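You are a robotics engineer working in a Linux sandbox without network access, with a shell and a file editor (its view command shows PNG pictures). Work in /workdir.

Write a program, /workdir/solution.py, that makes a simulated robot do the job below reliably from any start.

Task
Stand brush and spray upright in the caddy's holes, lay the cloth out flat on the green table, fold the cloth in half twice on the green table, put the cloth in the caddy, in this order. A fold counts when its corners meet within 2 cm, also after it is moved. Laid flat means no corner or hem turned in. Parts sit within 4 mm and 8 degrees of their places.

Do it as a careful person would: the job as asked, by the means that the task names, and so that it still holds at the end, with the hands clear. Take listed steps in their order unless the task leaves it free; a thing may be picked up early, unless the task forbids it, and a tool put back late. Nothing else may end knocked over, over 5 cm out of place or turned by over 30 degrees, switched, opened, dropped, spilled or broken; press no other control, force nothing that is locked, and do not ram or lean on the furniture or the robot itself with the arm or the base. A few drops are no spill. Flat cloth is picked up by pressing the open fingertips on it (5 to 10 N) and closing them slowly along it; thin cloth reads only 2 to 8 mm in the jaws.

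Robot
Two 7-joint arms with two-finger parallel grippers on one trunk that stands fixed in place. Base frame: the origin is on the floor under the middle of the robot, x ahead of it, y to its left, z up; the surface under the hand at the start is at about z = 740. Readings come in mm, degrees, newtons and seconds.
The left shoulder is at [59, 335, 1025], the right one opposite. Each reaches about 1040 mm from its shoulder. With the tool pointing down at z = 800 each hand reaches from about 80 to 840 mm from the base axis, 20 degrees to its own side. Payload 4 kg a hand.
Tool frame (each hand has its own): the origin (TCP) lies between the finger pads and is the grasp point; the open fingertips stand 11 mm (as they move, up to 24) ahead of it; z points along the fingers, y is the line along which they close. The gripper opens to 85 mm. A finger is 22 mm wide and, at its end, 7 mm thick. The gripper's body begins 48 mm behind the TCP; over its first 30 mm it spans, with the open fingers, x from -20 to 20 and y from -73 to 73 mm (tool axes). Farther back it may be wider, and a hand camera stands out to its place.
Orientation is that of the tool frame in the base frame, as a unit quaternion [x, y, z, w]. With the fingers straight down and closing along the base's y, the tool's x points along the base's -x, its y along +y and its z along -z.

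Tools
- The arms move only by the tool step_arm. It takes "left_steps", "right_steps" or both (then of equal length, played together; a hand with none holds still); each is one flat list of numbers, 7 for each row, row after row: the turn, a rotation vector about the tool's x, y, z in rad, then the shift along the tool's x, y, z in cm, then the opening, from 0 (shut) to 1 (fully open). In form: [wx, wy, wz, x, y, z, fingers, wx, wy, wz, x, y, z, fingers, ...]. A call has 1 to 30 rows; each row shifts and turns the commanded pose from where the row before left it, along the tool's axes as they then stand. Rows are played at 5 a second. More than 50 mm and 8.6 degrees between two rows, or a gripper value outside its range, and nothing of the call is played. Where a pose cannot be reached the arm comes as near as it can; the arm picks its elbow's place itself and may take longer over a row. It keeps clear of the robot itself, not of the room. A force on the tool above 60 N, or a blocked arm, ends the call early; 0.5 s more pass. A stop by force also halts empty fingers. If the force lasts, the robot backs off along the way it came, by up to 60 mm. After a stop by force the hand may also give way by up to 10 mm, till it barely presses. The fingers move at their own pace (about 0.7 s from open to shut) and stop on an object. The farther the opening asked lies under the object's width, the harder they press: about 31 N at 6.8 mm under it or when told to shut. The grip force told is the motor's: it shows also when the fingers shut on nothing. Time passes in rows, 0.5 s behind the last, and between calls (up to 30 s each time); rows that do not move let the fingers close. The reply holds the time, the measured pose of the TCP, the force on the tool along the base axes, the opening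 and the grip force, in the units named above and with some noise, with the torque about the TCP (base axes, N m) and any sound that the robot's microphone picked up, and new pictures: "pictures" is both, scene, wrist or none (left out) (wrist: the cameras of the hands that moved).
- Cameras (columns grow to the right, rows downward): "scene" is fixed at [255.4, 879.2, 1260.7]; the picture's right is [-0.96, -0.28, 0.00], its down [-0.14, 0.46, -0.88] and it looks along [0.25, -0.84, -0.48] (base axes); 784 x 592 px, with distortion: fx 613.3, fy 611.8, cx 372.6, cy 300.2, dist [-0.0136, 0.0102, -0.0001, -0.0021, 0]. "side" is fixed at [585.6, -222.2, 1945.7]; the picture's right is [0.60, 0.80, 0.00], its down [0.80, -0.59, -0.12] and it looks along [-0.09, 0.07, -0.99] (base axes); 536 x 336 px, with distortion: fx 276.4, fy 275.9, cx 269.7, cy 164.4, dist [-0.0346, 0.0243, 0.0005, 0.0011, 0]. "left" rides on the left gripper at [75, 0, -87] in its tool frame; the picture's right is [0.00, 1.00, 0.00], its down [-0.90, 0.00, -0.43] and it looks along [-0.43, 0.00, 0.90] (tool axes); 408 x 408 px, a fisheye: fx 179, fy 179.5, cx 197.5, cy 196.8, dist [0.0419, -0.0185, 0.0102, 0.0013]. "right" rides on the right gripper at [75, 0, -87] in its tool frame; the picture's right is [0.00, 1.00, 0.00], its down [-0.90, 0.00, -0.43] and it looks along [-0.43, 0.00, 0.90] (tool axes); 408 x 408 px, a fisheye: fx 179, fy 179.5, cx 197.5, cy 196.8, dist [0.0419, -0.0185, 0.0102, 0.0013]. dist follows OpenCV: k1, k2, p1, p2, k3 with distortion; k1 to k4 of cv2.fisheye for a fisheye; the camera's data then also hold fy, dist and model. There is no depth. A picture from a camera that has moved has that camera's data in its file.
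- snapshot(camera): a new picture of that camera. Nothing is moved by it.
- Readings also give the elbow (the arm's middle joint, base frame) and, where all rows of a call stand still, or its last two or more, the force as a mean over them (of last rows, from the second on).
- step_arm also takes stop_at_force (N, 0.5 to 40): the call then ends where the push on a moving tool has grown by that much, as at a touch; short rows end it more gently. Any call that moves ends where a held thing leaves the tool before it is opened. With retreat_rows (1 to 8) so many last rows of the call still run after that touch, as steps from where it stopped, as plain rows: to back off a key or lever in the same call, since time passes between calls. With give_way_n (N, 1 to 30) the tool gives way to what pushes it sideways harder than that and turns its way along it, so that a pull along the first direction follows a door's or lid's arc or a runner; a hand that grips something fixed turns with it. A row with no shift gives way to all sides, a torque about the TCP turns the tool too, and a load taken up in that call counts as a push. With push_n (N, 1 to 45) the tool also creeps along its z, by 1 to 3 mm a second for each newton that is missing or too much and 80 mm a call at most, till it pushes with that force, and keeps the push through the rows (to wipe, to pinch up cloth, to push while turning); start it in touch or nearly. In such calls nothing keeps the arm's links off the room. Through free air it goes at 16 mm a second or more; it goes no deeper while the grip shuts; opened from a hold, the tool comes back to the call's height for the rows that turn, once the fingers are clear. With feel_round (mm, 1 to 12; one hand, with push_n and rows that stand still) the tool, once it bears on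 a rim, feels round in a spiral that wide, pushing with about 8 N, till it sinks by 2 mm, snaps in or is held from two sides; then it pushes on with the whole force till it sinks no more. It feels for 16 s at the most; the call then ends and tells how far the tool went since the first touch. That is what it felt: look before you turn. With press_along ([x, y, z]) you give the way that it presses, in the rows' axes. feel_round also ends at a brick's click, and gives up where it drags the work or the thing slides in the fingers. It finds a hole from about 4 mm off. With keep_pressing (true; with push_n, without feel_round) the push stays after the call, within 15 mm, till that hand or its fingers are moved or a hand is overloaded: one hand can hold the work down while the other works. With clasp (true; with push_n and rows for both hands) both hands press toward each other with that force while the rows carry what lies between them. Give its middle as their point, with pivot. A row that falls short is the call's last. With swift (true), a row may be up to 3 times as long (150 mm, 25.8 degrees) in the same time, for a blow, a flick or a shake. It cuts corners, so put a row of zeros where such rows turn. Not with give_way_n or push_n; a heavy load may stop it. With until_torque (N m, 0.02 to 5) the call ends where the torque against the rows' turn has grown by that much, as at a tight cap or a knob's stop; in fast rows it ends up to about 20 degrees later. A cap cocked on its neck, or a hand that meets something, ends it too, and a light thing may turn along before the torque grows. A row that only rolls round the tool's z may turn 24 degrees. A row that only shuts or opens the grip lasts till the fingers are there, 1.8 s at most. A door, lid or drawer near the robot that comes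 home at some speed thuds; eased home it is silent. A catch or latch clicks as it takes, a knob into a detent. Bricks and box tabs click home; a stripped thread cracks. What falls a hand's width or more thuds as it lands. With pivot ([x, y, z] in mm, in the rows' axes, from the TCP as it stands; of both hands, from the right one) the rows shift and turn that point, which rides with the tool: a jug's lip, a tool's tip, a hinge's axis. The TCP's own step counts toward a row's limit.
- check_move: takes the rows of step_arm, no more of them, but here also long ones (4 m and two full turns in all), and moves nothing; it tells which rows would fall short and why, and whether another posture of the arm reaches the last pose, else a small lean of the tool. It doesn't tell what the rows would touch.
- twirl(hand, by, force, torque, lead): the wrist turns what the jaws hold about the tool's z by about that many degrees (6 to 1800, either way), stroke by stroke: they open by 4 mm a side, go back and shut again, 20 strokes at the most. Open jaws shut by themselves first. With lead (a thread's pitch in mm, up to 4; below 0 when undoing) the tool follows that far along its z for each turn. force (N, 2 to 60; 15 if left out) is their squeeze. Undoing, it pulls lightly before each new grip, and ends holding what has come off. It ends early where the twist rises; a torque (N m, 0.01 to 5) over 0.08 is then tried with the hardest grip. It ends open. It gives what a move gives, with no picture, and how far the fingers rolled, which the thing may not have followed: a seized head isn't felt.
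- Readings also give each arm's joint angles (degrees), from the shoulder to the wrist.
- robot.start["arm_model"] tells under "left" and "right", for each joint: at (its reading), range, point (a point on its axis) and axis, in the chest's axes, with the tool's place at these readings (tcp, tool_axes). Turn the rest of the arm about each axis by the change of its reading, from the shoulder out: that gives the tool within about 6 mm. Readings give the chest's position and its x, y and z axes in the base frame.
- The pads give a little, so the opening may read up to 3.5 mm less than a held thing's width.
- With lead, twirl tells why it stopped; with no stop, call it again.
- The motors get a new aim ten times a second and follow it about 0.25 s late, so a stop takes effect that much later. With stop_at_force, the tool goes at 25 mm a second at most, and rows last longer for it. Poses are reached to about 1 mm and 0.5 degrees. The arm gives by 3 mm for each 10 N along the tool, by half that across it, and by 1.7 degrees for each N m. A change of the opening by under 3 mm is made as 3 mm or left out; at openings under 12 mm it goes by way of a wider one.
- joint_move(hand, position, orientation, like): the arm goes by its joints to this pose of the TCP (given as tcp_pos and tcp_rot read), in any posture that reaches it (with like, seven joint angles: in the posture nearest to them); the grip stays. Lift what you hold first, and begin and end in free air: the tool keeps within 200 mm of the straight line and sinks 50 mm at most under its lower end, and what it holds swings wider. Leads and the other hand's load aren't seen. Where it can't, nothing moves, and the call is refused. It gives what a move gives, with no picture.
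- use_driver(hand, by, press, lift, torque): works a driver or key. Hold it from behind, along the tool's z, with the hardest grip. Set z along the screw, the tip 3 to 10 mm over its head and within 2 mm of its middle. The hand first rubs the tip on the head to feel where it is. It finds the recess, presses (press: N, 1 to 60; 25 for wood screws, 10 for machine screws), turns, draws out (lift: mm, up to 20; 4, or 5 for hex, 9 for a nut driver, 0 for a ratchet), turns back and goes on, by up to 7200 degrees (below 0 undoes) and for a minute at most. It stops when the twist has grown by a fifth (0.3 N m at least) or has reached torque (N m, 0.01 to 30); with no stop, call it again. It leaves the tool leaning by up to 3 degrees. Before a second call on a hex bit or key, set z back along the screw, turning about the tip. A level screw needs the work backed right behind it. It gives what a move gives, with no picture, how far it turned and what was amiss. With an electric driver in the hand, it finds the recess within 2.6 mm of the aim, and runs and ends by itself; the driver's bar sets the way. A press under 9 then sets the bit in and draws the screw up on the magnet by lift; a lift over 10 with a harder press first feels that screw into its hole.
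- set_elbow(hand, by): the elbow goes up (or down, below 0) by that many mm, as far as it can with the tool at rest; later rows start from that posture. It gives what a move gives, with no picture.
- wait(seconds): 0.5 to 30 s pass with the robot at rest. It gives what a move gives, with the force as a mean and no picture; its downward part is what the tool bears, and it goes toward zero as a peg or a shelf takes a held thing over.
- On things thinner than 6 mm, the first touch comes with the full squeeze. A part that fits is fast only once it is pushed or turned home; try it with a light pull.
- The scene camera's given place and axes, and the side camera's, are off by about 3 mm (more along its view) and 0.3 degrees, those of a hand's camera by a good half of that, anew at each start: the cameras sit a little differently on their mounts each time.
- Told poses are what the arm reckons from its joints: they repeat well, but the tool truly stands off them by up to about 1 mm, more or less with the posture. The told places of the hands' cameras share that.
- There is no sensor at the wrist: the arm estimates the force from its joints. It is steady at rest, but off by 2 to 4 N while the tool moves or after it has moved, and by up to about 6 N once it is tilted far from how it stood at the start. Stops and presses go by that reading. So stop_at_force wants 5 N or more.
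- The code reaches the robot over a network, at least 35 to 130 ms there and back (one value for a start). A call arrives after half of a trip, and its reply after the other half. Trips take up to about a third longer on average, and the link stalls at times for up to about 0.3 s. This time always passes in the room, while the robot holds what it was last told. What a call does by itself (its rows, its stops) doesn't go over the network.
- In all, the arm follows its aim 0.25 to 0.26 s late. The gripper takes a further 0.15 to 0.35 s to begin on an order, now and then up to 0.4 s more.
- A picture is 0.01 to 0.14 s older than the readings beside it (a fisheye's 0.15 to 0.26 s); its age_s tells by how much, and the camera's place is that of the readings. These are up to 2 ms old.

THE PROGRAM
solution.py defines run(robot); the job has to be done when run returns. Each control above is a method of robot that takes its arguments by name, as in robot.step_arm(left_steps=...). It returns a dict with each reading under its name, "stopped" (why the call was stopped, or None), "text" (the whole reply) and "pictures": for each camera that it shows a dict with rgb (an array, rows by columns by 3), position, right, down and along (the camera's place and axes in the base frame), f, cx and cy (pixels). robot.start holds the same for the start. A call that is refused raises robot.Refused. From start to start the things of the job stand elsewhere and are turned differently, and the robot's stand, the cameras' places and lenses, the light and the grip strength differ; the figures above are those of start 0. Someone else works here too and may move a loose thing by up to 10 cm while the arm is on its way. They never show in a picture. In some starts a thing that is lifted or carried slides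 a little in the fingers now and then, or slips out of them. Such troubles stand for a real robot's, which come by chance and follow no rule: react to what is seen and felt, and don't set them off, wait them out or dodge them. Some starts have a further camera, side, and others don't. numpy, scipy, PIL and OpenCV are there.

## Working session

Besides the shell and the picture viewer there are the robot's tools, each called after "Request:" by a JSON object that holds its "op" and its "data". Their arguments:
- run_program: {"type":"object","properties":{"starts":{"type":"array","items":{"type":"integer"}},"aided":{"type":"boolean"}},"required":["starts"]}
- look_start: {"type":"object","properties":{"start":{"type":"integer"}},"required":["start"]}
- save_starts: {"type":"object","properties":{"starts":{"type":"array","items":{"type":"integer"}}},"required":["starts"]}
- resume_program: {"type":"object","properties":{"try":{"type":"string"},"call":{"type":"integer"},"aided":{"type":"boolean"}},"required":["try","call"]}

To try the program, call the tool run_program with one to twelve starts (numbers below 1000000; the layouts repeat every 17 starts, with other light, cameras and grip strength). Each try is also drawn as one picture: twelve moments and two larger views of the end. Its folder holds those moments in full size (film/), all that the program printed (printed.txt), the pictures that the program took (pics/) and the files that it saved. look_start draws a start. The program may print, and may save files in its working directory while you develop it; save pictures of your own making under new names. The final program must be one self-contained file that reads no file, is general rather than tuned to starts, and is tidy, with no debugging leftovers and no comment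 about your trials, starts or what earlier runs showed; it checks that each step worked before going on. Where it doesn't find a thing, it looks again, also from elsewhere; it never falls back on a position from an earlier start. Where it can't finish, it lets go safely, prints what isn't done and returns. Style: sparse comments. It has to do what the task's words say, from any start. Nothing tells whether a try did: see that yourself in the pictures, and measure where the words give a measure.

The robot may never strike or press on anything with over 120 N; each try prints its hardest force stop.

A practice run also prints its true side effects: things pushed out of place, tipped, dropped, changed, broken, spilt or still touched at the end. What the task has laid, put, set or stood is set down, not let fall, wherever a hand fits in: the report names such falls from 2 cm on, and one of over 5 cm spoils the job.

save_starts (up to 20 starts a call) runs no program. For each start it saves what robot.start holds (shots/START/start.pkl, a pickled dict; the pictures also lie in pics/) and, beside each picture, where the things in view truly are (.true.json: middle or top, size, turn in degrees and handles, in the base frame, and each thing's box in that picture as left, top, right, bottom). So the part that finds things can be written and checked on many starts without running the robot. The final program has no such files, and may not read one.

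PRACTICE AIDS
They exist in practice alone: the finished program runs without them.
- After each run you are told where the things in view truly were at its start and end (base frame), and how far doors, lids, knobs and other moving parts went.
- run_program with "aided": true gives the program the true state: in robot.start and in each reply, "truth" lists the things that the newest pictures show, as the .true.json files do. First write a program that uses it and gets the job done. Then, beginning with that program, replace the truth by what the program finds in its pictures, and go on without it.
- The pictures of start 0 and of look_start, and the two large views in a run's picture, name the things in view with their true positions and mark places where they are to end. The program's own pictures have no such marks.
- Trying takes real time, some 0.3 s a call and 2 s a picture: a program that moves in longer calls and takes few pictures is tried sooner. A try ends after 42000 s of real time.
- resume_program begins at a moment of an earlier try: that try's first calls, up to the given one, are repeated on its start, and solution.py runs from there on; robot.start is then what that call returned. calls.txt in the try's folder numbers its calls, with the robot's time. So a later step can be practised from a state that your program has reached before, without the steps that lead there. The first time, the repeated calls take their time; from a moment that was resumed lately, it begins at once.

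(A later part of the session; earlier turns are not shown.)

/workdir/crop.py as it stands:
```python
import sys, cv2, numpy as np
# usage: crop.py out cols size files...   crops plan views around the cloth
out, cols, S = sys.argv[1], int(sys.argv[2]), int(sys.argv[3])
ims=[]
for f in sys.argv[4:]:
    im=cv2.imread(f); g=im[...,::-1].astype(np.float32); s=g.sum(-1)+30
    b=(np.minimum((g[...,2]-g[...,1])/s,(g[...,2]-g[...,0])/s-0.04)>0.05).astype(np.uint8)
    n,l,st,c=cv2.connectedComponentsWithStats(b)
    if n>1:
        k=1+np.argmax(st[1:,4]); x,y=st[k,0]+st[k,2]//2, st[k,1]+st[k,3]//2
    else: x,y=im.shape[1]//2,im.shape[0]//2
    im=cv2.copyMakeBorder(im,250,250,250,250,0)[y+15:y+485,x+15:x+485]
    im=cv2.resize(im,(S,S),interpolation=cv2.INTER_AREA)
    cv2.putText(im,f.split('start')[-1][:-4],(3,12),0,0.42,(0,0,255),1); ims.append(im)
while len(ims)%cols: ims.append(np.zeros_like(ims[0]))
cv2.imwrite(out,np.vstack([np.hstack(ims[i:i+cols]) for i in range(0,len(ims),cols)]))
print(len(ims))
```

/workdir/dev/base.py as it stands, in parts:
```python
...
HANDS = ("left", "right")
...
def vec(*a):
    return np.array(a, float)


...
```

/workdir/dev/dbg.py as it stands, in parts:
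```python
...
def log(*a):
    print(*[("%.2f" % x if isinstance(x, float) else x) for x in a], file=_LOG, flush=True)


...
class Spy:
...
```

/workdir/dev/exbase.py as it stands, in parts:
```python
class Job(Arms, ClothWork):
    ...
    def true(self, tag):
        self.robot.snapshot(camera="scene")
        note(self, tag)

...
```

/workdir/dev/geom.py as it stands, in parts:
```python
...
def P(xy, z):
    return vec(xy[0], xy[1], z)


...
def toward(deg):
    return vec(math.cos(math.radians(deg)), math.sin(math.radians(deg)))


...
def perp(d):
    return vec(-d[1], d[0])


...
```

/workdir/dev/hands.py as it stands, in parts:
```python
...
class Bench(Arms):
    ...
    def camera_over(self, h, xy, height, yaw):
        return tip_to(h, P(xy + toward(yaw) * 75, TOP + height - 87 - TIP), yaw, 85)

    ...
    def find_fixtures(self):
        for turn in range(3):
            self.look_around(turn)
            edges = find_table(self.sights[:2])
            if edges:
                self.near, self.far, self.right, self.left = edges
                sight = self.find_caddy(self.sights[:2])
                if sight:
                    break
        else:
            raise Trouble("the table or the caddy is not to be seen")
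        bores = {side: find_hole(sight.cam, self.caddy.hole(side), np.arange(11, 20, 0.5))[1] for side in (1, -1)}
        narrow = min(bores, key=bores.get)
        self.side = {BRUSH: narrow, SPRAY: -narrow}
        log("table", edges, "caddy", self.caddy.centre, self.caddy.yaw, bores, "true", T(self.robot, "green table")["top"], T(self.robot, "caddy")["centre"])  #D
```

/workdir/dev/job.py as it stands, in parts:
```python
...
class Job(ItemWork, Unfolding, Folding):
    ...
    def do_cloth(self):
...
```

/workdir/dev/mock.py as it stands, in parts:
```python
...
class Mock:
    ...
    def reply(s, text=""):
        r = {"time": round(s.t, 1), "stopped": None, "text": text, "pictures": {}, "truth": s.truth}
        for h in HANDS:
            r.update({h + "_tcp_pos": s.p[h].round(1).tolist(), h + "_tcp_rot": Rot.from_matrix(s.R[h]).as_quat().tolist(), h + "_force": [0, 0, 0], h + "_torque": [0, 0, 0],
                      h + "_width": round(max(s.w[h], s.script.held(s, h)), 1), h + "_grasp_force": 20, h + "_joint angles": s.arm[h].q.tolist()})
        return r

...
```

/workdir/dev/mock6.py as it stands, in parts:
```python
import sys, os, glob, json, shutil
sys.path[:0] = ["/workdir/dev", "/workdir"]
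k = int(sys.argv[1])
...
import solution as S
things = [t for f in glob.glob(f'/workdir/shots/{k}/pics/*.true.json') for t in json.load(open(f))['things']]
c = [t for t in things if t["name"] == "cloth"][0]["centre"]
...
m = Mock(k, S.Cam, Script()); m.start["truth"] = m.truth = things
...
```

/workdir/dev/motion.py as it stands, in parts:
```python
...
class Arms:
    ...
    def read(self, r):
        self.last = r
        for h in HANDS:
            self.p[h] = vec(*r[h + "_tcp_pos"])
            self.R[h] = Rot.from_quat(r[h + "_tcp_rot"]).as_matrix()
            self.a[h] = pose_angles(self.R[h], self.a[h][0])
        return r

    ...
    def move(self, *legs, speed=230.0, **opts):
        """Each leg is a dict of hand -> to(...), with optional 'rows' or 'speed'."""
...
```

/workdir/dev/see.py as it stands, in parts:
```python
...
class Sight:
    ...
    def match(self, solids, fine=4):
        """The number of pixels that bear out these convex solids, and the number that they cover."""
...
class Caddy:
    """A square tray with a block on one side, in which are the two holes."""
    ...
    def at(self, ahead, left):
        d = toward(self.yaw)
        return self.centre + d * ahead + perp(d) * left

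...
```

```bash
cd /workdir && cat dev/mock6.py && cat > dev/mock7.py <<'E'
import sys,os
os.makedirs('/tmp/mk_start0',exist_ok=True); os.chdir('/tmp/mk_start0')
if os.path.exists('log.txt'): os.remove('log.txt')
exec(open('/workdir/solution.py').read())
sys.path.insert(0,'/workdir/dev'); import mock, json, glob
k=int(sys.argv[1]); variant=sys.argv[2]; K=int(sys.argv[3]) if len(sys.argv)>3 else 0
TT={t['name']:t for f in glob.glob(f'/workdir/shots/{k}/pics/*.true.json') for t in json.load(open(f))['things']}
tb=TT['green table']['top']
BLUE=(55,120,200)
def sq(c,a,b,turn=0):
    d=toward(turn); return [P(vec(*c)+d*i*a/2+perp(d)*j*b/2,741.5) for i,j in ((1,1),(-1,1),(-1,-1),(1,-1))]
class Script:
    n=0
    def held(s,m,h): return 2.5
    def polys(s,m,cam):
        hi=[h for h in HANDS if m.w[h]==0 and m.p[h][2]>1200]
        if hi:
            t=m.p[hi[0]]+24*m.R[hi[0]][:,2]; return [([t,t+vec(60,0,-250),t+vec(0,0,-400),t+vec(-60,0,-250)],BLUE)]
        if any(m.w[h]==0 for h in HANDS) and s.n==1:
            x=max(345,job.near+60); return [([vec(x,job.mid+200,741),vec(x+210,job.mid+10,741),vec(x,job.mid-180,741)],BLUE)]
        mid=job.mid
        seq=[None,sq((430,200 if variant!='r' else -60),150,120,20),
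             {'a':sq((560,mid),310,290,8),'r':[vec(710,mid+150,741),vec(420,mid+130,741),vec(440,mid-120,741),vec(705,mid-160,741)],'s':sq((520,mid),310,290,80)}[variant],
             sq((490 if variant=='a' else 570,mid),310,310,2),sq((520,mid+8),310,155),sq((483,mid),155,155),sq(job.caddy.centre,155,155)]
        return [(seq[s.n],BLUE)]
sc=Script(); rb=Spy(mock.Mock(k,Cam,sc)); rb.cloth=None; rb.learn=lambda r:None
rb._r.joint_move=lambda **kw: (log('JOINT MOVE'),rb._r.reply())[1]
job=Job(rb); job.stowed=False
job.near,job.far,job.right,job.left=tb[0]-345,tb[0]+345,tb[1]-440,tb[1]+440
job.caddy=Caddy(tb[0]-190,tb[1]-290,0); job.mid=max(0,job.caddy.centre[1]+107.5+215)
job.find_caddy=lambda s:True
job.move({"left": job.camera_over("left", vec(500, 200), 470, 270),"right": job.camera_over("right", vec(530, -320), 470, 90)})
sv=job.survey
def survey(at,z):
    sc.n+=1; return sv(at,z)
job.survey=survey
job.do_cloth()
print('table',tb,'t',rb.t)
for l in open('log.txt'):
    if 'MOCK' in l: print('   ',l.split('|')[0][:14],l[l.index('MOCK'):].strip())
    elif l.startswith('==') or 'JOINT' in l or 'moved' in l: print(l.split()[2] if l.startswith('==') else l.strip(),end=' ')
print()
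E
./mk.sh base.py motion.py geom.py shape.py see.py hang.py dbg.py hands.py items.py cloth.py job.py; for a in "0 a" "0 r" "5 s" "3 a" "3 r" "7 s" "9 a"; do python3 dev/mock7.py $a; done
```

```text
import sys, os, glob, json, shutil
sys.path[:0] = ["/workdir/dev", "/workdir"]
k = int(sys.argv[1])
d = f"/tmp/mock_start{k}"; shutil.rmtree(d, ignore_errors=True); os.makedirs(d); os.chdir(d)
from mock import *
import solution as S
things = [t for f in glob.glob(f'/workdir/shots/{k}/pics/*.true.json') for t in json.load(open(f))['things']]
c = [t for t in things if t["name"] == "cloth"][0]["centre"]
BLUE = (55, 140, 210)


class Script:
    n = 0
    def held(s, m, h): return 2.2
    def polys(s, m, cam):
        hold = [h for h in HANDS if m.w[h] == 0]
        if hold and m.p[hold[0]][2] > 1100:
            top = m.p[hold[0]] + 24 * m.R[hold[0]][:, 2]
            side = np.r_[S.perp(S.unit((top - cam.p)[:2])), 0]
            tip = top + [20, -15, -390]
            return [([top, tip + side * 60 + [0, 0, 70], tip, tip - side * 60 + [0, 0, 70]], BLUE)]
        if hold and m.p[hold[0]][2] > 800 or cam.p[2] < 900: return []
        if hold:
            p = m.p[hold[0]].copy(); p[2] = 741; sg = 1 if hold[0] == "right" else -1
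            return [([p + [0, -25 * sg, 0], p + [230, 168 * sg, 0], p + [60, 370 * sg, 0]], BLUE)]
        s.n += 1
        x, y = 540, 20
        if s.n == 1: P = [(c[0] + a, c[1] + b) for a, b in ((90, 0), (30, 60), (-80, 50), (-70, -40), (30, -60))]
        elif s.n == 2: P = [(x + a * 150, y + b * 150) for a, b in ((1, 1), (1, -1), (-1, -1), (-1, 1))]
        else: P = [(x - 75 + a * 75, y + b * 150) for a, b in ((1, 1), (1, -1), (-1, -1), (-1, 1))]
        return [([(*p, 741) for p in P], BLUE)]


m = Mock(k, S.Cam, Script()); m.start["truth"] = m.truth = things
S.run(m)
print(open("log.txt").read())
ok
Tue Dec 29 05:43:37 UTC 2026
table [535.0, -40.0, 740.0] t 139.4
first hang tent relay fold hung fold hung stow hung end4 
table [535.0, -40.0, 740.0] t 144.2
first hang tent relay fold       #42 t=84.2   MOCK row 8 arms gap 24 MOCK row 10 arms gap 24
      #44 t=85.6   MOCK row 0 arms gap 25
hung JOINT MOVE fold hung stow hung end4 
table [535.0, -140.0, 740.0] t 139.8
first hang tent relay fold hung fold hung stow hung end4 
table [585.0, -40.0, 740.0] t 139.4
first hang tent relay fold hung fold hung stow hung end4 
table [585.0, -40.0, 740.0] t 142.0
first hang tent relay fold       #42 t=84.2   MOCK row 8 arms gap 16 MOCK row 10 arms gap 16
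      #44 t=85.6   MOCK row 0 arms gap 15 MOCK row 3 arms gap 22
      #45 t=87.8 { MOCK row 0 arms gap 22 MOCK row 7 arms gap 22
      #46 t=88.8   MOCK row 0 arms gap 21 MOCK row 1 arms gap 21
      #47 t=92.4   MOCK row 0 arms gap 20 MOCK row 5 arms gap 22
hung       #50 t=97.4   MOCK row 4 arms gap 23 MOCK row 5 arms gap 13
fold hung stow hung end4 
table [585.0, -40.0, 740.0] t 139.2
first hang tent relay fold hung fold hung stow hung end4 
table [535.0, -40.0, 740.0] t 139.4
first hang tent relay fold hung fold hung stow hung end4 
```

Request:
{"op": "run_program", "data": {"starts": [24,25,26,27,28,29,30,31,32,33,34,35], "aided": true}}

```text
start 24: the program ran to its end; ended at 317 s after 144 calls; force stops 0; side effects: none; picture: runs/016_start24/film.png
truly, at the start (base frame, mm): dusting brush middle [720.0, -318.0, 797.0], turned 94.0 degrees; screen spray middle [683.0, -422.0, 796.0], turned 70.0 degrees; cloth middle [488.0, 274.0, 758.0], its own corners [[577.0, 211.0, 741.0], [493.0, 225.0, 741.0], [390.0, 318.0, 741.0], [562.0, 260.0, 741.0]], 18% lying open; green table top [585.0, -40.0, 740.0], turned -90.0 degrees; caddy top [395.0, -330.0, 744.0], turned -90.0 degrees; caddy middle [420.0, -330.0, 757.0], turned -90.0 degrees
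truly, at the end (base frame, mm): dusting brush middle [527.0, -289.0, 801.0], turned 94.0 degrees; screen spray middle [528.0, -369.0, 800.0], turned 70.0 degrees; cloth middle [593.0, 30.0, 747.0], its own corners [[702.0, -135.0, 741.0], [737.0, 141.0, 741.0], [427.0, 151.0, 743.0], [567.0, 106.0, 747.0]], 56% lying open; green table top [585.0, -40.0, 740.0], turned -90.0 degrees; caddy top [395.0, -330.0, 744.0], turned -90.0 degrees; caddy middle [420.0, -330.0, 757.0], turned -90.0 degrees

start 25: the program ran to its end; ended at 401 s after 166 calls; force stops 0; side effects: none; picture: runs/016_start25/film.png
truly, at the start (base frame, mm): dusting brush middle [641.0, -310.0, 797.0], turned 104.0 degrees; screen spray middle [573.0, -242.0, 796.0], turned 64.0 degrees; cloth middle [437.0, 295.0, 757.0], its own corners [[518.0, 209.0, 742.0], [454.0, 243.0, 741.0], [328.0, 385.0, 741.0], [485.0, 253.0, 759.0]], 22% lying open; green table top [535.0, -40.0, 740.0], turned -90.0 degrees; caddy top [345.0, -330.0, 744.0], turned -90.0 degrees; spam tile middle [500.0, -798.0, 811.0], turned -90.0 degrees; fake review tile middle [425.0, -829.0, 789.0], turned -90.0 degrees; complaint tile middle [500.0, -860.0, 811.0], turned -90.0 degrees; spam tile middle [425.0, -891.0, 789.0], turned -90.0 degrees; fake review tile middle [500.0, -922.0, 811.0], turned -90.0 degrees; complaint tile middle [425.0, -953.0, 789.0], turned -90.0 degrees; spam tile middle [500.0, -984.0, 811.0], turned -90.0 degrees; caddy middle [370.0, -330.0, 757.0], turned -90.0 degrees; leaflet middle [714.0, -885.0, 873.0], turned -90.0 degrees
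truly, at the end (base frame, mm): dusting brush middle [478.0, -290.0, 801.0], turned 104.0 degrees; screen spray middle [478.0, -369.0, 800.0], turned 74.0 degrees; cloth middle [570.0, 9.0, 743.0], its own corners [[722.0, -140.0, 744.0], [718.0, 160.0, 745.0], [411.0, 164.0, 743.0], [428.0, -141.0, 741.0]], 90% lying open; green table top [535.0, -40.0, 740.0], turned -90.0 degrees; caddy top [345.0, -330.0, 744.0], turned -90.0 degrees; caddy middle [370.0, -330.0, 757.0], turned -90.0 degrees

start 26: the program ran to its end; ended at 309 s after 124 calls; force stops 0; side effects: none; picture: runs/016_start26/film.png
truly, at the start (base frame, mm): dusting brush middle [640.0, -180.0, 797.0], turned 11.0 degrees; screen spray middle [553.0, -385.0, 796.0], turned 91.0 degrees; cloth middle [441.0, 186.0, 758.0], its own corners [[492.0, 68.0, 743.0], [455.0, 154.0, 741.0], [356.0, 226.0, 745.0], [345.0, 202.0, 741.0]], 22% lying open; green table top [535.0, -40.0, 740.0], turned -90.0 degrees; caddy top [345.0, -330.0, 744.0], turned -90.0 degrees; spam tile middle [500.0, -798.0, 811.0], turned -90.0 degrees; fake review tile middle [425.0, -829.0, 789.0], turned -90.0 degrees; complaint tile middle [500.0, -860.0, 811.0], turned -90.0 degrees; spam tile middle [425.0, -891.0, 789.0], turned -90.0 degrees; fake review tile middle [500.0, -922.0, 811.0], turned -90.0 degrees; complaint tile middle [425.0, -953.0, 789.0], turned -90.0 degrees; spam tile middle [500.0, -984.0, 811.0], turned -90.0 degrees; caddy middle [370.0, -330.0, 757.0], turned -90.0 degrees; leaflet middle [714.0, -885.0, 873.0], turned -90.0 degrees
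truly, at the end (base frame, mm): dusting brush middle [477.0, -290.0, 801.0], turned 11.0 degrees; screen spray middle [478.0, -371.0, 800.0], turned 90.0 degrees; cloth middle [574.0, 7.0, 742.0], its own corners [[427.0, 177.0, 744.0], [428.0, -125.0, 741.0], [717.0, -160.0, 745.0], [728.0, 147.0, 741.0]], 96% lying open; green table top [535.0, -40.0, 740.0], turned -90.0 degrees; caddy top [345.0, -330.0, 744.0], turned -90.0 degrees; caddy middle [370.0, -330.0, 757.0], turned -90.0 degrees

start 27: the program ran to its end; ended at 350 s after 150 calls; force stops 0; side effects: none; picture: runs/016_start27/film.png
truly, at the start (base frame, mm): dusting brush middle [632.0, -329.0, 797.0], turned -90.0 degrees; screen spray middle [585.0, -254.0, 796.0], turned 87.0 degrees; cloth middle [387.0, 200.0, 759.0], its own corners [[480.0, 146.0, 742.0], [399.0, 171.0, 741.0], [281.0, 215.0, 741.0], [454.0, 185.0, 768.0]], 19% lying open; green table top [535.0, -40.0, 740.0], turned -90.0 degrees; caddy top [345.0, -330.0, 744.0], turned -90.0 degrees; caddy middle [370.0, -330.0, 757.0], turned -90.0 degrees
truly, at the end (base frame, mm): dusting brush middle [478.0, -291.0, 801.0], turned -91.0 degrees; screen spray middle [477.0, -371.0, 800.0], turned 88.0 degrees; cloth middle [577.0, -19.0, 745.0], its own corners [[708.0, 152.0, 741.0], [483.0, 77.0, 741.0], [465.0, -114.0, 741.0], [715.0, -148.0, 749.0]], 73% lying open; green table top [535.0, -40.0, 740.0], turned -90.0 degrees; caddy top [345.0, -330.0, 744.0], turned -90.0 degrees; caddy middle [370.0, -330.0, 757.0], turned -90.0 degrees

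start 28: the program ran to its end; ended at 336 s after 137 calls; force stops 0; side effects: none; picture: runs/016_start28/film.png
truly, at the start (base frame, mm): dusting brush middle [723.0, -473.0, 797.0], turned -79.0 degrees; screen spray middle [576.0, -160.0, 796.0], turned 149.0 degrees; cloth middle [518.0, 238.0, 762.0], its own corners [[616.0, 194.0, 743.0], [528.0, 211.0, 741.0], [440.0, 223.0, 745.0], [588.0, 198.0, 758.0]], 19% lying open; green table top [635.0, -90.0, 740.0], turned -90.0 degrees; caddy top [445.0, -380.0, 744.0], turned -90.0 degrees; fake review tile middle [525.0, -879.0, 789.0], turned -90.0 degrees; spam tile middle [600.0, -848.0, 811.0], turned -90.0 degrees; spam tile middle [525.0, -941.0, 789.0], turned -90.0 degrees; complaint tile middle [600.0, -910.0, 811.0], turned -90.0 degrees; fake review tile middle [600.0, -972.0, 811.0], turned -90.0 degrees; complaint tile middle [525.0, -1003.0, 789.0], turned -90.0 degrees
truly, at the end (base frame, mm): dusting brush middle [578.0, -340.0, 801.0], turned -79.0 degrees; screen spray middle [577.0, -420.0, 800.0], turned 147.0 degrees; cloth middle [591.0, -20.0, 744.0], its own corners [[687.0, -178.0, 753.0], [713.0, 131.0, 741.0], [407.0, 109.0, 743.0], [500.0, -189.0, 741.0]], 78% lying open; green table top [635.0, -90.0, 740.0], turned -90.0 degrees; caddy top [445.0, -380.0, 744.0], turned -90.0 degrees; caddy middle [470.0, -380.0, 757.0], turned -90.0 degrees

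start 29: the program ran to its end; ended at 318 s after 135 calls; force stops 0; side effects: none; picture: runs/016_start29/film.png
truly, at the start (base frame, mm): dusting brush middle [755.0, -209.0, 797.0], turned 45.0 degrees; screen spray middle [604.0, -255.0, 796.0], turned 133.0 degrees; cloth middle [339.0, 197.0, 759.0], its own corners [[433.0, 142.0, 741.0], [360.0, 154.0, 741.0], [239.0, 211.0, 745.0], [413.0, 182.0, 767.0]], 20% lying open; green table top [535.0, -40.0, 740.0], turned -90.0 degrees; caddy top [345.0, -330.0, 744.0], turned -90.0 degrees; spam tile middle [500.0, -798.0, 811.0], turned -90.0 degrees; fake review tile middle [425.0, -829.0, 789.0], turned -90.0 degrees; complaint tile middle [500.0, -860.0, 811.0], turned -90.0 degrees; spam tile middle [425.0, -891.0, 789.0], turned -90.0 degrees; fake review tile middle [500.0, -922.0, 811.0], turned -90.0 degrees; complaint tile middle [425.0, -953.0, 789.0], turned -90.0 degrees; spam tile middle [500.0, -984.0, 811.0], turned -90.0 degrees; caddy middle [370.0, -330.0, 757.0], turned -90.0 degrees; leaflet middle [714.0, -885.0, 873.0], turned -90.0 degrees
truly, at the end (base frame, mm): dusting brush middle [478.0, -291.0, 801.0], turned -5.0 degrees; screen spray middle [477.0, -370.0, 800.0], turned 134.0 degrees; cloth middle [560.0, 17.0, 743.0], its own corners [[413.0, 183.0, 741.0], [722.0, 155.0, 741.0], [711.0, -145.0, 744.0], [441.0, -93.0, 744.0]], 91% lying open; green table top [535.0, -40.0, 740.0], turned -90.0 degrees; caddy top [345.0, -330.0, 744.0], turned -90.0 degrees; caddy middle [370.0, -330.0, 757.0], turned -90.0 degrees

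start 30: the program ran to its end; ended at 302 s after 132 calls; force stops 0; side effects: none; picture: runs/016_start30/film.png
truly, at the start (base frame, mm): dusting brush middle [662.0, -247.0, 797.0], turned 139.0 degrees; screen spray middle [769.0, -431.0, 796.0], turned -50.0 degrees; cloth middle [489.0, 192.0, 760.0], its own corners [[577.0, 162.0, 741.0], [493.0, 193.0, 741.0], [431.0, 148.0, 741.0], [575.0, 160.0, 743.0]], 18% lying open; green table top [585.0, -90.0, 740.0], turned -90.0 degrees; caddy top [395.0, -380.0, 744.0], turned -90.0 degrees; caddy middle [420.0, -380.0, 757.0], turned -90.0 degrees
truly, at the end (base frame, mm): dusting brush middle [528.0, -340.0, 801.0], turned 140.0 degrees; screen spray middle [528.0, -420.0, 800.0], turned 0.0 degrees; cloth middle [574.0, 2.0, 744.0], its own corners [[717.0, 159.0, 749.0], [707.0, -94.0, 743.0], [434.0, -167.0, 742.0], [427.0, 145.0, 743.0]], 83% lying open; green table top [585.0, -90.0, 740.0], turned -90.0 degrees; caddy top [395.0, -380.0, 744.0], turned -90.0 degrees; caddy middle [420.0, -380.0, 757.0], turned -90.0 degrees
truly, parts that move: door lever turns from 0 (shut) to 40 (open) degrees: -0 at the start, -0 to -0 on the way, -0 at the end

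start 31: the program ran to its end; ended at 336 s after 156 calls; force stops 0; side effects: none; picture: runs/016_start31/film.png
truly, at the start (base frame, mm): dusting brush middle [618.0, -302.0, 797.0], turned -117.0 degrees; screen spray middle [629.0, -483.0, 796.0], turned 160.0 degrees; cloth middle [357.0, 169.0, 758.0], its own corners [[446.0, 123.0, 741.0], [355.0, 143.0, 741.0], [292.0, 143.0, 749.0], [425.0, 87.0, 741.0]], 21% lying open; green table top [535.0, -90.0, 740.0], turned -90.0 degrees; caddy top [345.0, -380.0, 744.0], turned -90.0 degrees; caddy middle [370.0, -380.0, 757.0], turned -90.0 degrees; fake review tile middle [425.0, -879.0, 789.0], turned -90.0 degrees; spam tile middle [500.0, -848.0, 811.0], turned -90.0 degrees
truly, at the end (base frame, mm): dusting brush middle [478.0, -340.0, 801.0], turned -118.0 degrees; screen spray middle [477.0, -421.0, 800.0], turned 165.0 degrees; cloth middle [604.0, -49.0, 747.0], its own corners [[710.0, -144.0, 742.0], [685.0, 153.0, 749.0], [714.0, -138.0, 751.0], [416.0, -159.0, 754.0]], 44% lying open; green table top [535.0, -90.0, 740.0], turned -90.0 degrees; caddy top [345.0, -380.0, 744.0], turned -90.0 degrees; caddy middle [370.0, -380.0, 757.0], turned -90.0 degrees
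truly, parts that move: door lever turns from 0 (shut) to 40 (open) degrees: -0 at the start, -0 to -0 on the way, -0 at the end

start 32: the program ran to its end; ended at 322 s after 134 calls; force stops 0; side effects: none; picture: runs/016_start32/film.png
truly, at the start (base frame, mm): dusting brush middle [623.0, -337.0, 797.0], turned 111.0 degrees; screen spray middle [591.0, -193.0, 796.0], turned 148.0 degrees; cloth middle [383.0, 267.0, 760.0], its own corners [[466.0, 196.0, 741.0], [393.0, 217.0, 741.0], [302.0, 306.0, 741.0], [442.0, 239.0, 767.0]], 18% lying open; green table top [535.0, 10.0, 740.0], turned -90.0 degrees; caddy top [345.0, -280.0, 744.0], turned -90.0 degrees; caddy middle [370.0, -280.0, 757.0], turned -90.0 degrees
truly, at the end (base frame, mm): dusting brush middle [478.0, -240.0, 801.0], turned 111.0 degrees; screen spray middle [478.0, -321.0, 800.0], turned 148.0 degrees; cloth middle [477.0, 51.0, 743.0], its own corners [[329.0, 200.0, 742.0], [331.0, -107.0, 741.0], [634.0, -97.0, 753.0], [608.0, 196.0, 741.0]], 94% lying open; green table top [535.0, 10.0, 740.0], turned -90.0 degrees; caddy top [345.0, -280.0, 744.0], turned -90.0 degrees; caddy middle [370.0, -280.0, 757.0], turned -90.0 degrees

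start 33: the program ran to its end; ended at 305 s after 115 calls; force stops 0; side effects: none; picture: runs/016_start33/film.png
truly, at the start (base frame, mm): dusting brush middle [644.0, -338.0, 797.0], turned 18.0 degrees; screen spray middle [710.0, -269.0, 796.0], turned -138.0 degrees; cloth middle [408.0, 136.0, 763.0], its own corners [[513.0, 99.0, 741.0], [435.0, 93.0, 742.0], [324.0, 124.0, 745.0], [481.0, 103.0, 762.0]], 19% lying open; green table top [585.0, -90.0, 740.0], turned -90.0 degrees; caddy top [395.0, -380.0, 744.0], turned -90.0 degrees; caddy middle [420.0, -380.0, 757.0], turned -90.0 degrees
truly, at the end (base frame, mm): dusting brush middle [528.0, -340.0, 801.0], turned 16.0 degrees; screen spray middle [527.0, -420.0, 800.0], turned -138.0 degrees; cloth middle [461.0, -3.0, 744.0], its own corners [[393.0, -157.0, 743.0], [564.0, -163.0, 741.0], [573.0, 153.0, 741.0], [382.0, 155.0, 743.0]], 74% lying open; green table top [585.0, -90.0, 740.0], turned -90.0 degrees; caddy top [395.0, -380.0, 744.0], turned -90.0 degrees; caddy middle [420.0, -380.0, 757.0], turned -90.0 degrees

start 34: the program ran to its end; ended at 316 s after 140 calls; force stops 0; side effects: none; picture: runs/016_start34/film.png
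truly, at the start (base frame, mm): dusting brush middle [624.0, -362.0, 797.0], turned -32.0 degrees; screen spray middle [603.0, -174.0, 796.0], turned -44.0 degrees; cloth middle [433.0, 192.0, 757.0], its own corners [[493.0, 80.0, 741.0], [447.0, 157.0, 741.0], [358.0, 249.0, 741.0], [337.0, 211.0, 741.0]], 23% lying open; green table top [535.0, -40.0, 740.0], turned -90.0 degrees; caddy top [345.0, -330.0, 744.0], turned -90.0 degrees; caddy middle [370.0, -330.0, 757.0], turned -90.0 degrees
truly, at the end (base frame, mm): dusting brush middle [478.0, -290.0, 801.0], turned -31.0 degrees; screen spray middle [478.0, -369.0, 800.0], turned -44.0 degrees; cloth middle [474.0, -8.0, 743.0], its own corners [[321.0, -158.0, 741.0], [621.0, -168.0, 741.0], [632.0, 141.0, 752.0], [332.0, 147.0, 741.0]], 92% lying open; green table top [535.0, -40.0, 740.0], turned -90.0 degrees; caddy top [345.0, -330.0, 744.0], turned -90.0 degrees; caddy middle [370.0, -330.0, 757.0], turned -90.0 degrees

start 35: the program ran to its end; ended at 301 s after 136 calls; force stops 0; side effects: none; picture: runs/016_start35/film.png
truly, at the start (base frame, mm): dusting brush middle [650.0, -321.0, 797.0], turned 13.0 degrees; screen spray middle [537.0, -112.0, 796.0], turned 64.0 degrees; cloth middle [494.0, 246.0, 760.0], its own corners [[580.0, 186.0, 743.0], [504.0, 200.0, 741.0], [405.0, 323.0, 741.0], [544.0, 233.0, 783.0]], 16% lying open; green table top [585.0, 10.0, 740.0], turned -90.0 degrees; caddy top [395.0, -280.0, 744.0], turned -90.0 degrees; fake review tile middle [475.0, -779.0, 789.0], turned -90.0 degrees; spam tile middle [550.0, -748.0, 811.0], turned -90.0 degrees; complaint tile middle [550.0, -810.0, 811.0], turned -90.0 degrees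; spam tile middle [475.0, -841.0, 789.0], turned -90.0 degrees; caddy middle [420.0, -280.0, 757.0], turned -90.0 degrees
truly, at the end (base frame, mm): dusting brush middle [528.0, -240.0, 801.0], turned 13.0 degrees; screen spray middle [528.0, -320.0, 800.0], turned 39.0 degrees; cloth middle [505.0, 45.0, 745.0], its own corners [[429.0, -31.0, 743.0], [423.0, -10.0, 741.0], [431.0, -23.0, 753.0], [438.0, -37.0, 741.0]], 25% lying open; green table top [585.0, 10.0, 740.0], turned -90.0 degrees; caddy top [395.0, -280.0, 744.0], turned -90.0 degrees; caddy middle [420.0, -280.0, 757.0], turned -90.0 degrees
```

```bash
cd /workdir && cat > b3.py <<'E'
import sys,re,glob
for f in sorted(glob.glob(f'/workdir/runs/{sys.argv[1]}_start*/log.txt'),key=lambda f:int(f.split('start')[1].split('/')[0])):
    k=f.split('start')[1].split('/')[0]
    if len(sys.argv)>2 and k not in sys.argv[2:]: continue
    out=[]; on=False
    for l in open(f):
        l=l.strip()
        if l.startswith('stage?'):
            on=True
            m=re.match(r'stage\? area (\S+) stray (\S+) skew (\S+) whole (\S+) \[(.*)\] gaps \[(.*)\] open (\S+)',l)
            a=float(m.group(1)); g=[round(float(x)) for x in m.group(6).split()]
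            out.append('\n  A%.2f'%a+('' if a<0.2 or (0.6<a<0.85) else ' st%.0f sk%.0f %s'%(float(m.group(2)),float(m.group(3)),[round(float(x)) for x in m.group(5).split()]))+(' gaps%s'%(g if g[-1]<90 else g[:2]) if g[1]<45 else '')+('' if m.group(4)=='True' else ' NOTWHOLE'))
        elif not on: continue
        elif l.startswith('=='):
            p=l.split(); out.append(f"{p[1]}{p[2]}" + (f"@{p[3][5:]}" if p[2] not in('hang','hung') else ''))
        elif l.startswith('#'):
            m=re.search(r'j\[[^\]]*\] ([a-zA-Z].*)$',l)
            if "'like'" in l: out.append('JM')
            if m:
                t=m.group(1)
                out.append('!'+l.split()[0]+('force' if 'changed by as much' in t else 'LOST' if 'left the tool' in t else ' '+re.sub(r'approached as far as the arm can|hand out of reach|\(1 is at[^)]*\)','',t)[:80]))
        elif l.startswith('area'): pass
        elif l.startswith('tip'): out.append('' if '[' in l else 'NOTIP')
        elif l.startswith('pinched'): out.append('w'+'/'.join('%.1f'%float(x) for x in l.split()[1:]))
        else: out.append(l.replace('span ','')[:90])
    print('##',k,' '.join(x for x in out if x))
E
python3 b3.py 016
```

```text
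## 24 
  A0.19 03first@41 w6.8 04hang 05hang tent 312 got 322 06tent@68 w2.5 !#74force hem 259 
  A0.93 st29 sk16 [287, 303, 313, 315] 07relay@78 w2.5/3.1 hem 279 
  A0.92 st16 sk9 [288, 298, 302, 315] 08relay@87 w2.5/2.5 hem 279 
  A1.00 st5 sk3 [302, 305, 315, 316] 09fold@96 w2.8/2.5 10hung 
  A0.51 st13 sk7 [142, 148, 314, 318] 11fold@107 w3.7/4.3 12hung 
  A0.26 st21 sk7 [144, 150, 155, 158] gaps[18, 23, 28, 28, 31, 46] 13first@118 w3.1 14hang tent 295 got 304 15tent@134 w1.9 !#140force hem 235 
  A0.56 st32 sk68 [125, 278, 309, 314] 16end0@144 end real 2763.94 t 317.00 done 2
## 25 
  A0.22 st42 sk48 [84, 129, 186, 245] NOTWHOLE 03first@39 w1.9 04hang tent 356 got 367 05tent@55 w8.4 hem 269 
  A0.95 st7 sk25 [295, 301, 302, 309] 06relay@65 w2.9/2.9 hem 276 
  A0.93 st19 sk21 [288, 301, 305, 309] 07relay@75 w2.9/2.9 hem 276 
  A0.96 st8 sk10 [288, 300, 304, 314] 08relay@85 w2.9/2.4 hem 279 
  A0.97 st6 sk19 [295, 300, 308, 314] 09first@95 w1.9 10hang tent 385 got 396 11tent@111 w3.6 !#117force hem 249 
  A0.50 st18 sk95 [30, 277, 305, 364] 12first@121 w3.1 13hang 14hang 15hang tent 341 got 351 16tent@155 w2.9 !#162force hem 260 
  A0.92 st9 sk12 [291, 298, 308, 309] 17end0@166 end real 3490.32 t 400.30 done 2
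## 26 
  A0.22 st34 sk87 [94, 107, 172, 200] 03first@36 w4.1 04hang tent 292 got 303 05tent@52 w2.7 !#58force hem 231 
  A0.89 st25 sk6 [286, 296, 302, 312] 06relay@62 w2.7/2.4 hem 279 
  A0.98 st23 sk14 [272, 305, 310, 317] 07relay@71 w2.7/2.4 hem 272 
  A1.00 st15 sk11 [289, 306, 310, 313] 08relay@80 !#83LOST w2.7/2.7 hem 277 
  A1.00 st17 sk12 [287, 306, 313, 314] 09first@89 w2.4 10hang tent 371 got 381 11tent@105 w1.5 hem 269 
  A0.96 st18 sk36 [292, 296, 304, 310] 12relay@115 w2.7/3.2 hem 269 
  A0.98 st17 sk34 [293, 296, 305, 307] 13end0@124 end real 2462.30 t 309.20 done 2
## 27 
  A0.18 03first@35 w4.4 04hang tent 312 got 322 05tent@52 w2.3 hem 268 
  A0.87 st25 sk59 [234, 298, 310, 310] 06relay@63 w2.8/2.8 hem 277 
  A0.89 st37 sk52 [239, 297, 302, 321] 07first@72 w2.3 08hang tent 357 got 368 09tent@88 w2.1 !#94force hem 241 
  A0.92 st31 sk36 [274, 277, 308, 311] 10first@98 w2.8 11hang tent 371 got 380 12tent@114 w2.8 !#120force hem 253 
  A0.92 st29 sk54 [272, 301, 302, 307] 13first@124 w2.8 14hang tent 366 got 375 15tent@140 w2.3 !#146force hem 255 
  A0.74 16end0@150 end real 3265.68 t 350.40 done 2
## 28 
  A0.19 03first@37 w2.0 04hang tent 337 got 348 05tent@54 w1.3 !#60force hem 264 !#61LOST 
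  A0.24 st33 sk58 [60, 128, 190, 217] NOTWHOLE 06first@67 w2.0 07hang tent 312 got 324 08tent@83 w2.4 !#89force hem 240 
  A0.90 st21 sk10 [279, 282, 300, 312] 09relay@93 w2.4/2.4 hem 279 
  A0.92 st12 sk8 [274, 301, 309, 309] 10relay@102 w8.8/3.6 hem 276 
  A0.90 st16 sk30 [267, 275, 312, 318] 11first@111 w2.8 12hang tent 361 got 371 13tent@127 w2.4 !#133force hem 263 
  A0.78 14end0@137 end real 2903.69 t 335.70 done 2
## 29 
  A0.20 03first@38 w4.4 04hang 05hang tent 317 got 328 06tent@63 w2.4 !#69force hem 253 
  A0.90 st62 sk61 [209, 284, 309, 330] 07relay@73 w2.7/3.1 hem 276 
  A0.97 st22 sk28 [286, 289, 305, 312] 08first@82 w2.7 09hang tent 369 got 378 10tent@98 w2.0 !#104force hem 257 
  A0.93 st51 sk71 [227, 302, 304, 323] 11first@108 w3.1 12hang tent 371 got 381 13tent@124 w2.7 !#131force hem 256 
  A0.93 st40 sk67 [263, 288, 299, 307] 14end0@135 end real 2860.37 t 317.90 done 2
## 30 
  A0.18 03first@35 w3.9 04hang 05hang tent 327 got 336 06tent@61 w2.3 !#67force hem 248 
  A0.87 st36 sk67 [236, 279, 296, 309] 07first@71 w2.3 08hang tent 370 got 379 09tent@87 w2.1 hem 270 
  A0.92 st18 sk50 [280, 294, 302, 311] 10relay@97 w2.3/3.1 hem 278 
  A0.91 st12 sk24 [287, 300, 307, 313] 11first@106 w2.9 12hang tent 339 got 349 13tent@122 w2.3 hem 270 
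  A0.84 14end0@132 end real 2815.81 t 302.00 done 2
## 31 
  A0.21 st43 sk22 [53, 76, 199, 233] 04first@48 w4.8 05hang 06hang 07hang 
  A0.18 08first@83 w9.5 09hang 10hang tent 339 got 351 11tent@108 12hang tent 338 got 348 13tent@120 w3.5 !#126force hem 256 
  A0.48 st83 sk119 [56, 190, 299, 372] 14first@130 w2.0 15hang tent 370 got 382 16tent@146 w4.5 !#152force hem 249 
  A0.44 st14 sk195 [203, 216, 299, 309] 17end0@156 end real 3077.63 t 335.60 done 2
## 32 
  A0.18 03first@35 w4.3 04hang 05hang tent 317 got 328 06tent@61 w2.3 !#67force hem 251 
  A0.94 st16 sk18 [285, 306, 312, 316] 07relay@71 w2.3/2.3 hem 279 
  A0.89 st6 sk7 [276, 277, 311, 318] 08relay@80 w2.6/2.3 hem 278 
  A0.95 st13 sk6 [289, 301, 306, 314] 09relay@89 w2.3/2.6 hem 279 
  A0.82 10first@99 w2.6 11hang tent 335 got 345 12tent@115 w2.6 !#121force hem 250 
  A0.81 13relay@125 !#126 left , : row 9 (row 9: the arm would meet the other arm; short by 14.0 mm and 0. w6.3/2.6 hem 269 
  A0.98 st15 sk15 [276, 305, 308, 316] 14end0@134 end real 2799.72 t 321.40 done 2
## 33 
  A0.19 03first@35 w3.3 04hang tent 297 got 306 05tent@52 w1.5 !#58force hem 257 
  A0.41 st33 sk60 [93, 180, 222, 297] 06first@62 w2.2 07hang tent 331 got 341 08tent@78 w1.9 !#84force hem 256 
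  A0.95 st19 sk24 [302, 302, 306, 312] 09relay@88 w2.2/2.2 hem 279 
  A0.90 st7 sk27 [276, 293, 312, 314] 10relay@97 w2.2/2.2 hem 279 
  A0.88 st16 sk17 [250, 299, 308, 316] 11relay@106 w2.2/2.2 hem 279 
  A0.77 12end0@115 end real 2648.55 t 305.20 done 2
## 34 
  A0.23 st41 sk74 [48, 118, 192, 223] 03first@43 w4.9 04hang tent 316 got 325 05tent@60 w2.0 !#66force hem 235 
  A0.84 06first@70 w2.9 07hang tent 359 got 369 08tent@86 w2.3 !#92force hem 258 
  A0.87 st32 sk30 [255, 265, 282, 307] 09relay@96 w2.3/8.8 hem 274 
  A0.98 st17 sk13 [279, 305, 307, 312] 10first@105 w2.0 11hang tent 384 got 394 12tent@121 w2.9 !#127force hem 256 
  A0.94 st9 sk4 [296, 299, 306, 312] 13relay@131 w2.3/7.9 hem 279 
  A0.94 st14 sk8 [300, 300, 304, 308] 14end0@140 end real 2736.94 t 315.50 done 2
## 35 
  A0.15 04first@49 w4.4 05hang 06hang tent 352 got 363 07tent@72 w0.0 
  A0.50 st89 sk114 [9, 196, 323, 425] 08first@79 w2.0 09hang tent 360 got 370 10tent@95 w1.6 !#101force hem 264 
  A0.86 st10 sk41 [240, 308, 309, 311] 11relay@105 w2.4/2.8 hem 275 
  A0.99 st8 sk3 [301, 301, 308, 318] 12fold@114 w2.8/2.8 13hung 
  A0.48 st7 sk0 [136, 152, 309, 312] 14fold@125 w4.0/4.0 15hung 
  A0.25 st8 sk9 [148, 149, 151, 154] gaps[11, 13, 19, 20, 22, 31] 16end3@136 end real 2411.11 t 300.90 done 5
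```

```bash
cd /workdir && python3 crop.py /tmp/a.png 6 320 $(ls runs/016_start{24,25,26,27,28,29}/*_{relay,first,end0,fold}.png 2>/dev/null| sort | grep -v 03_first | head -36)
```

```text
36
```

View /tmp/a.png

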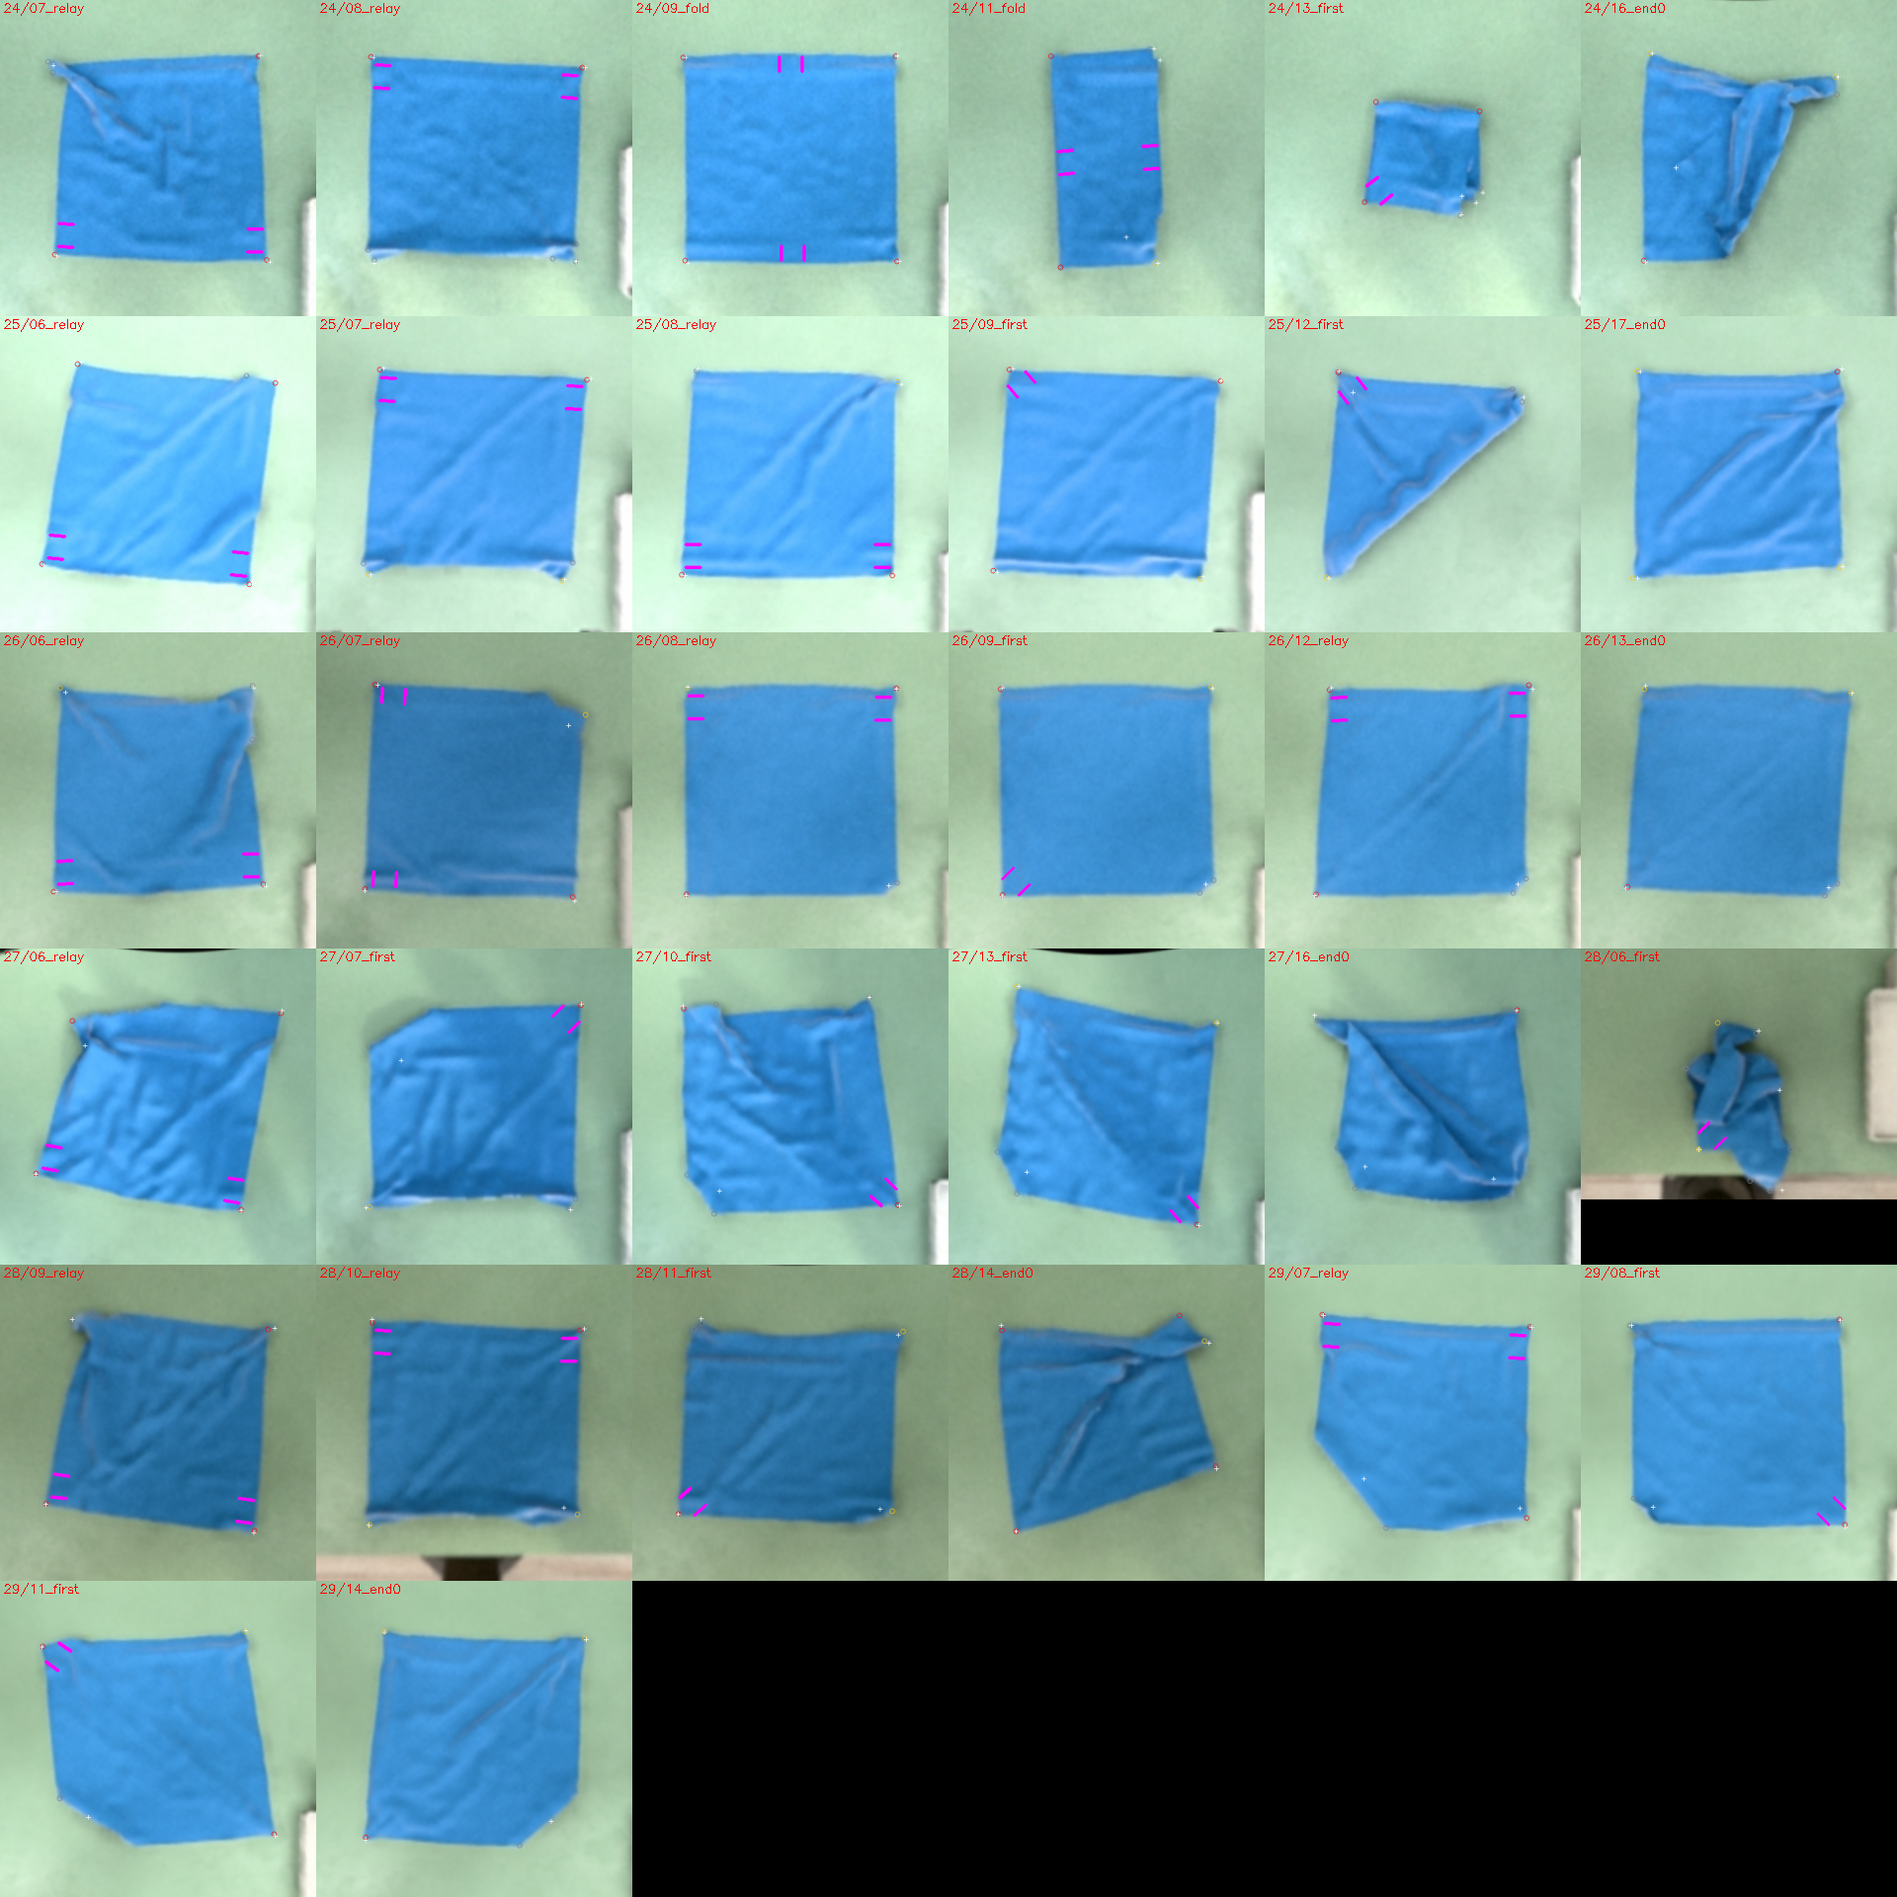

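```bash
cd /workdir && python3 crop.py /tmp/a.png 7 280 $(ls runs/016_start{30,31,32,33,34,35}/*_{relay,first,end0,end3,fold}.png 2>/dev/null| sort | grep -v "0[34]_first" | head -42)
```

```text
28
```

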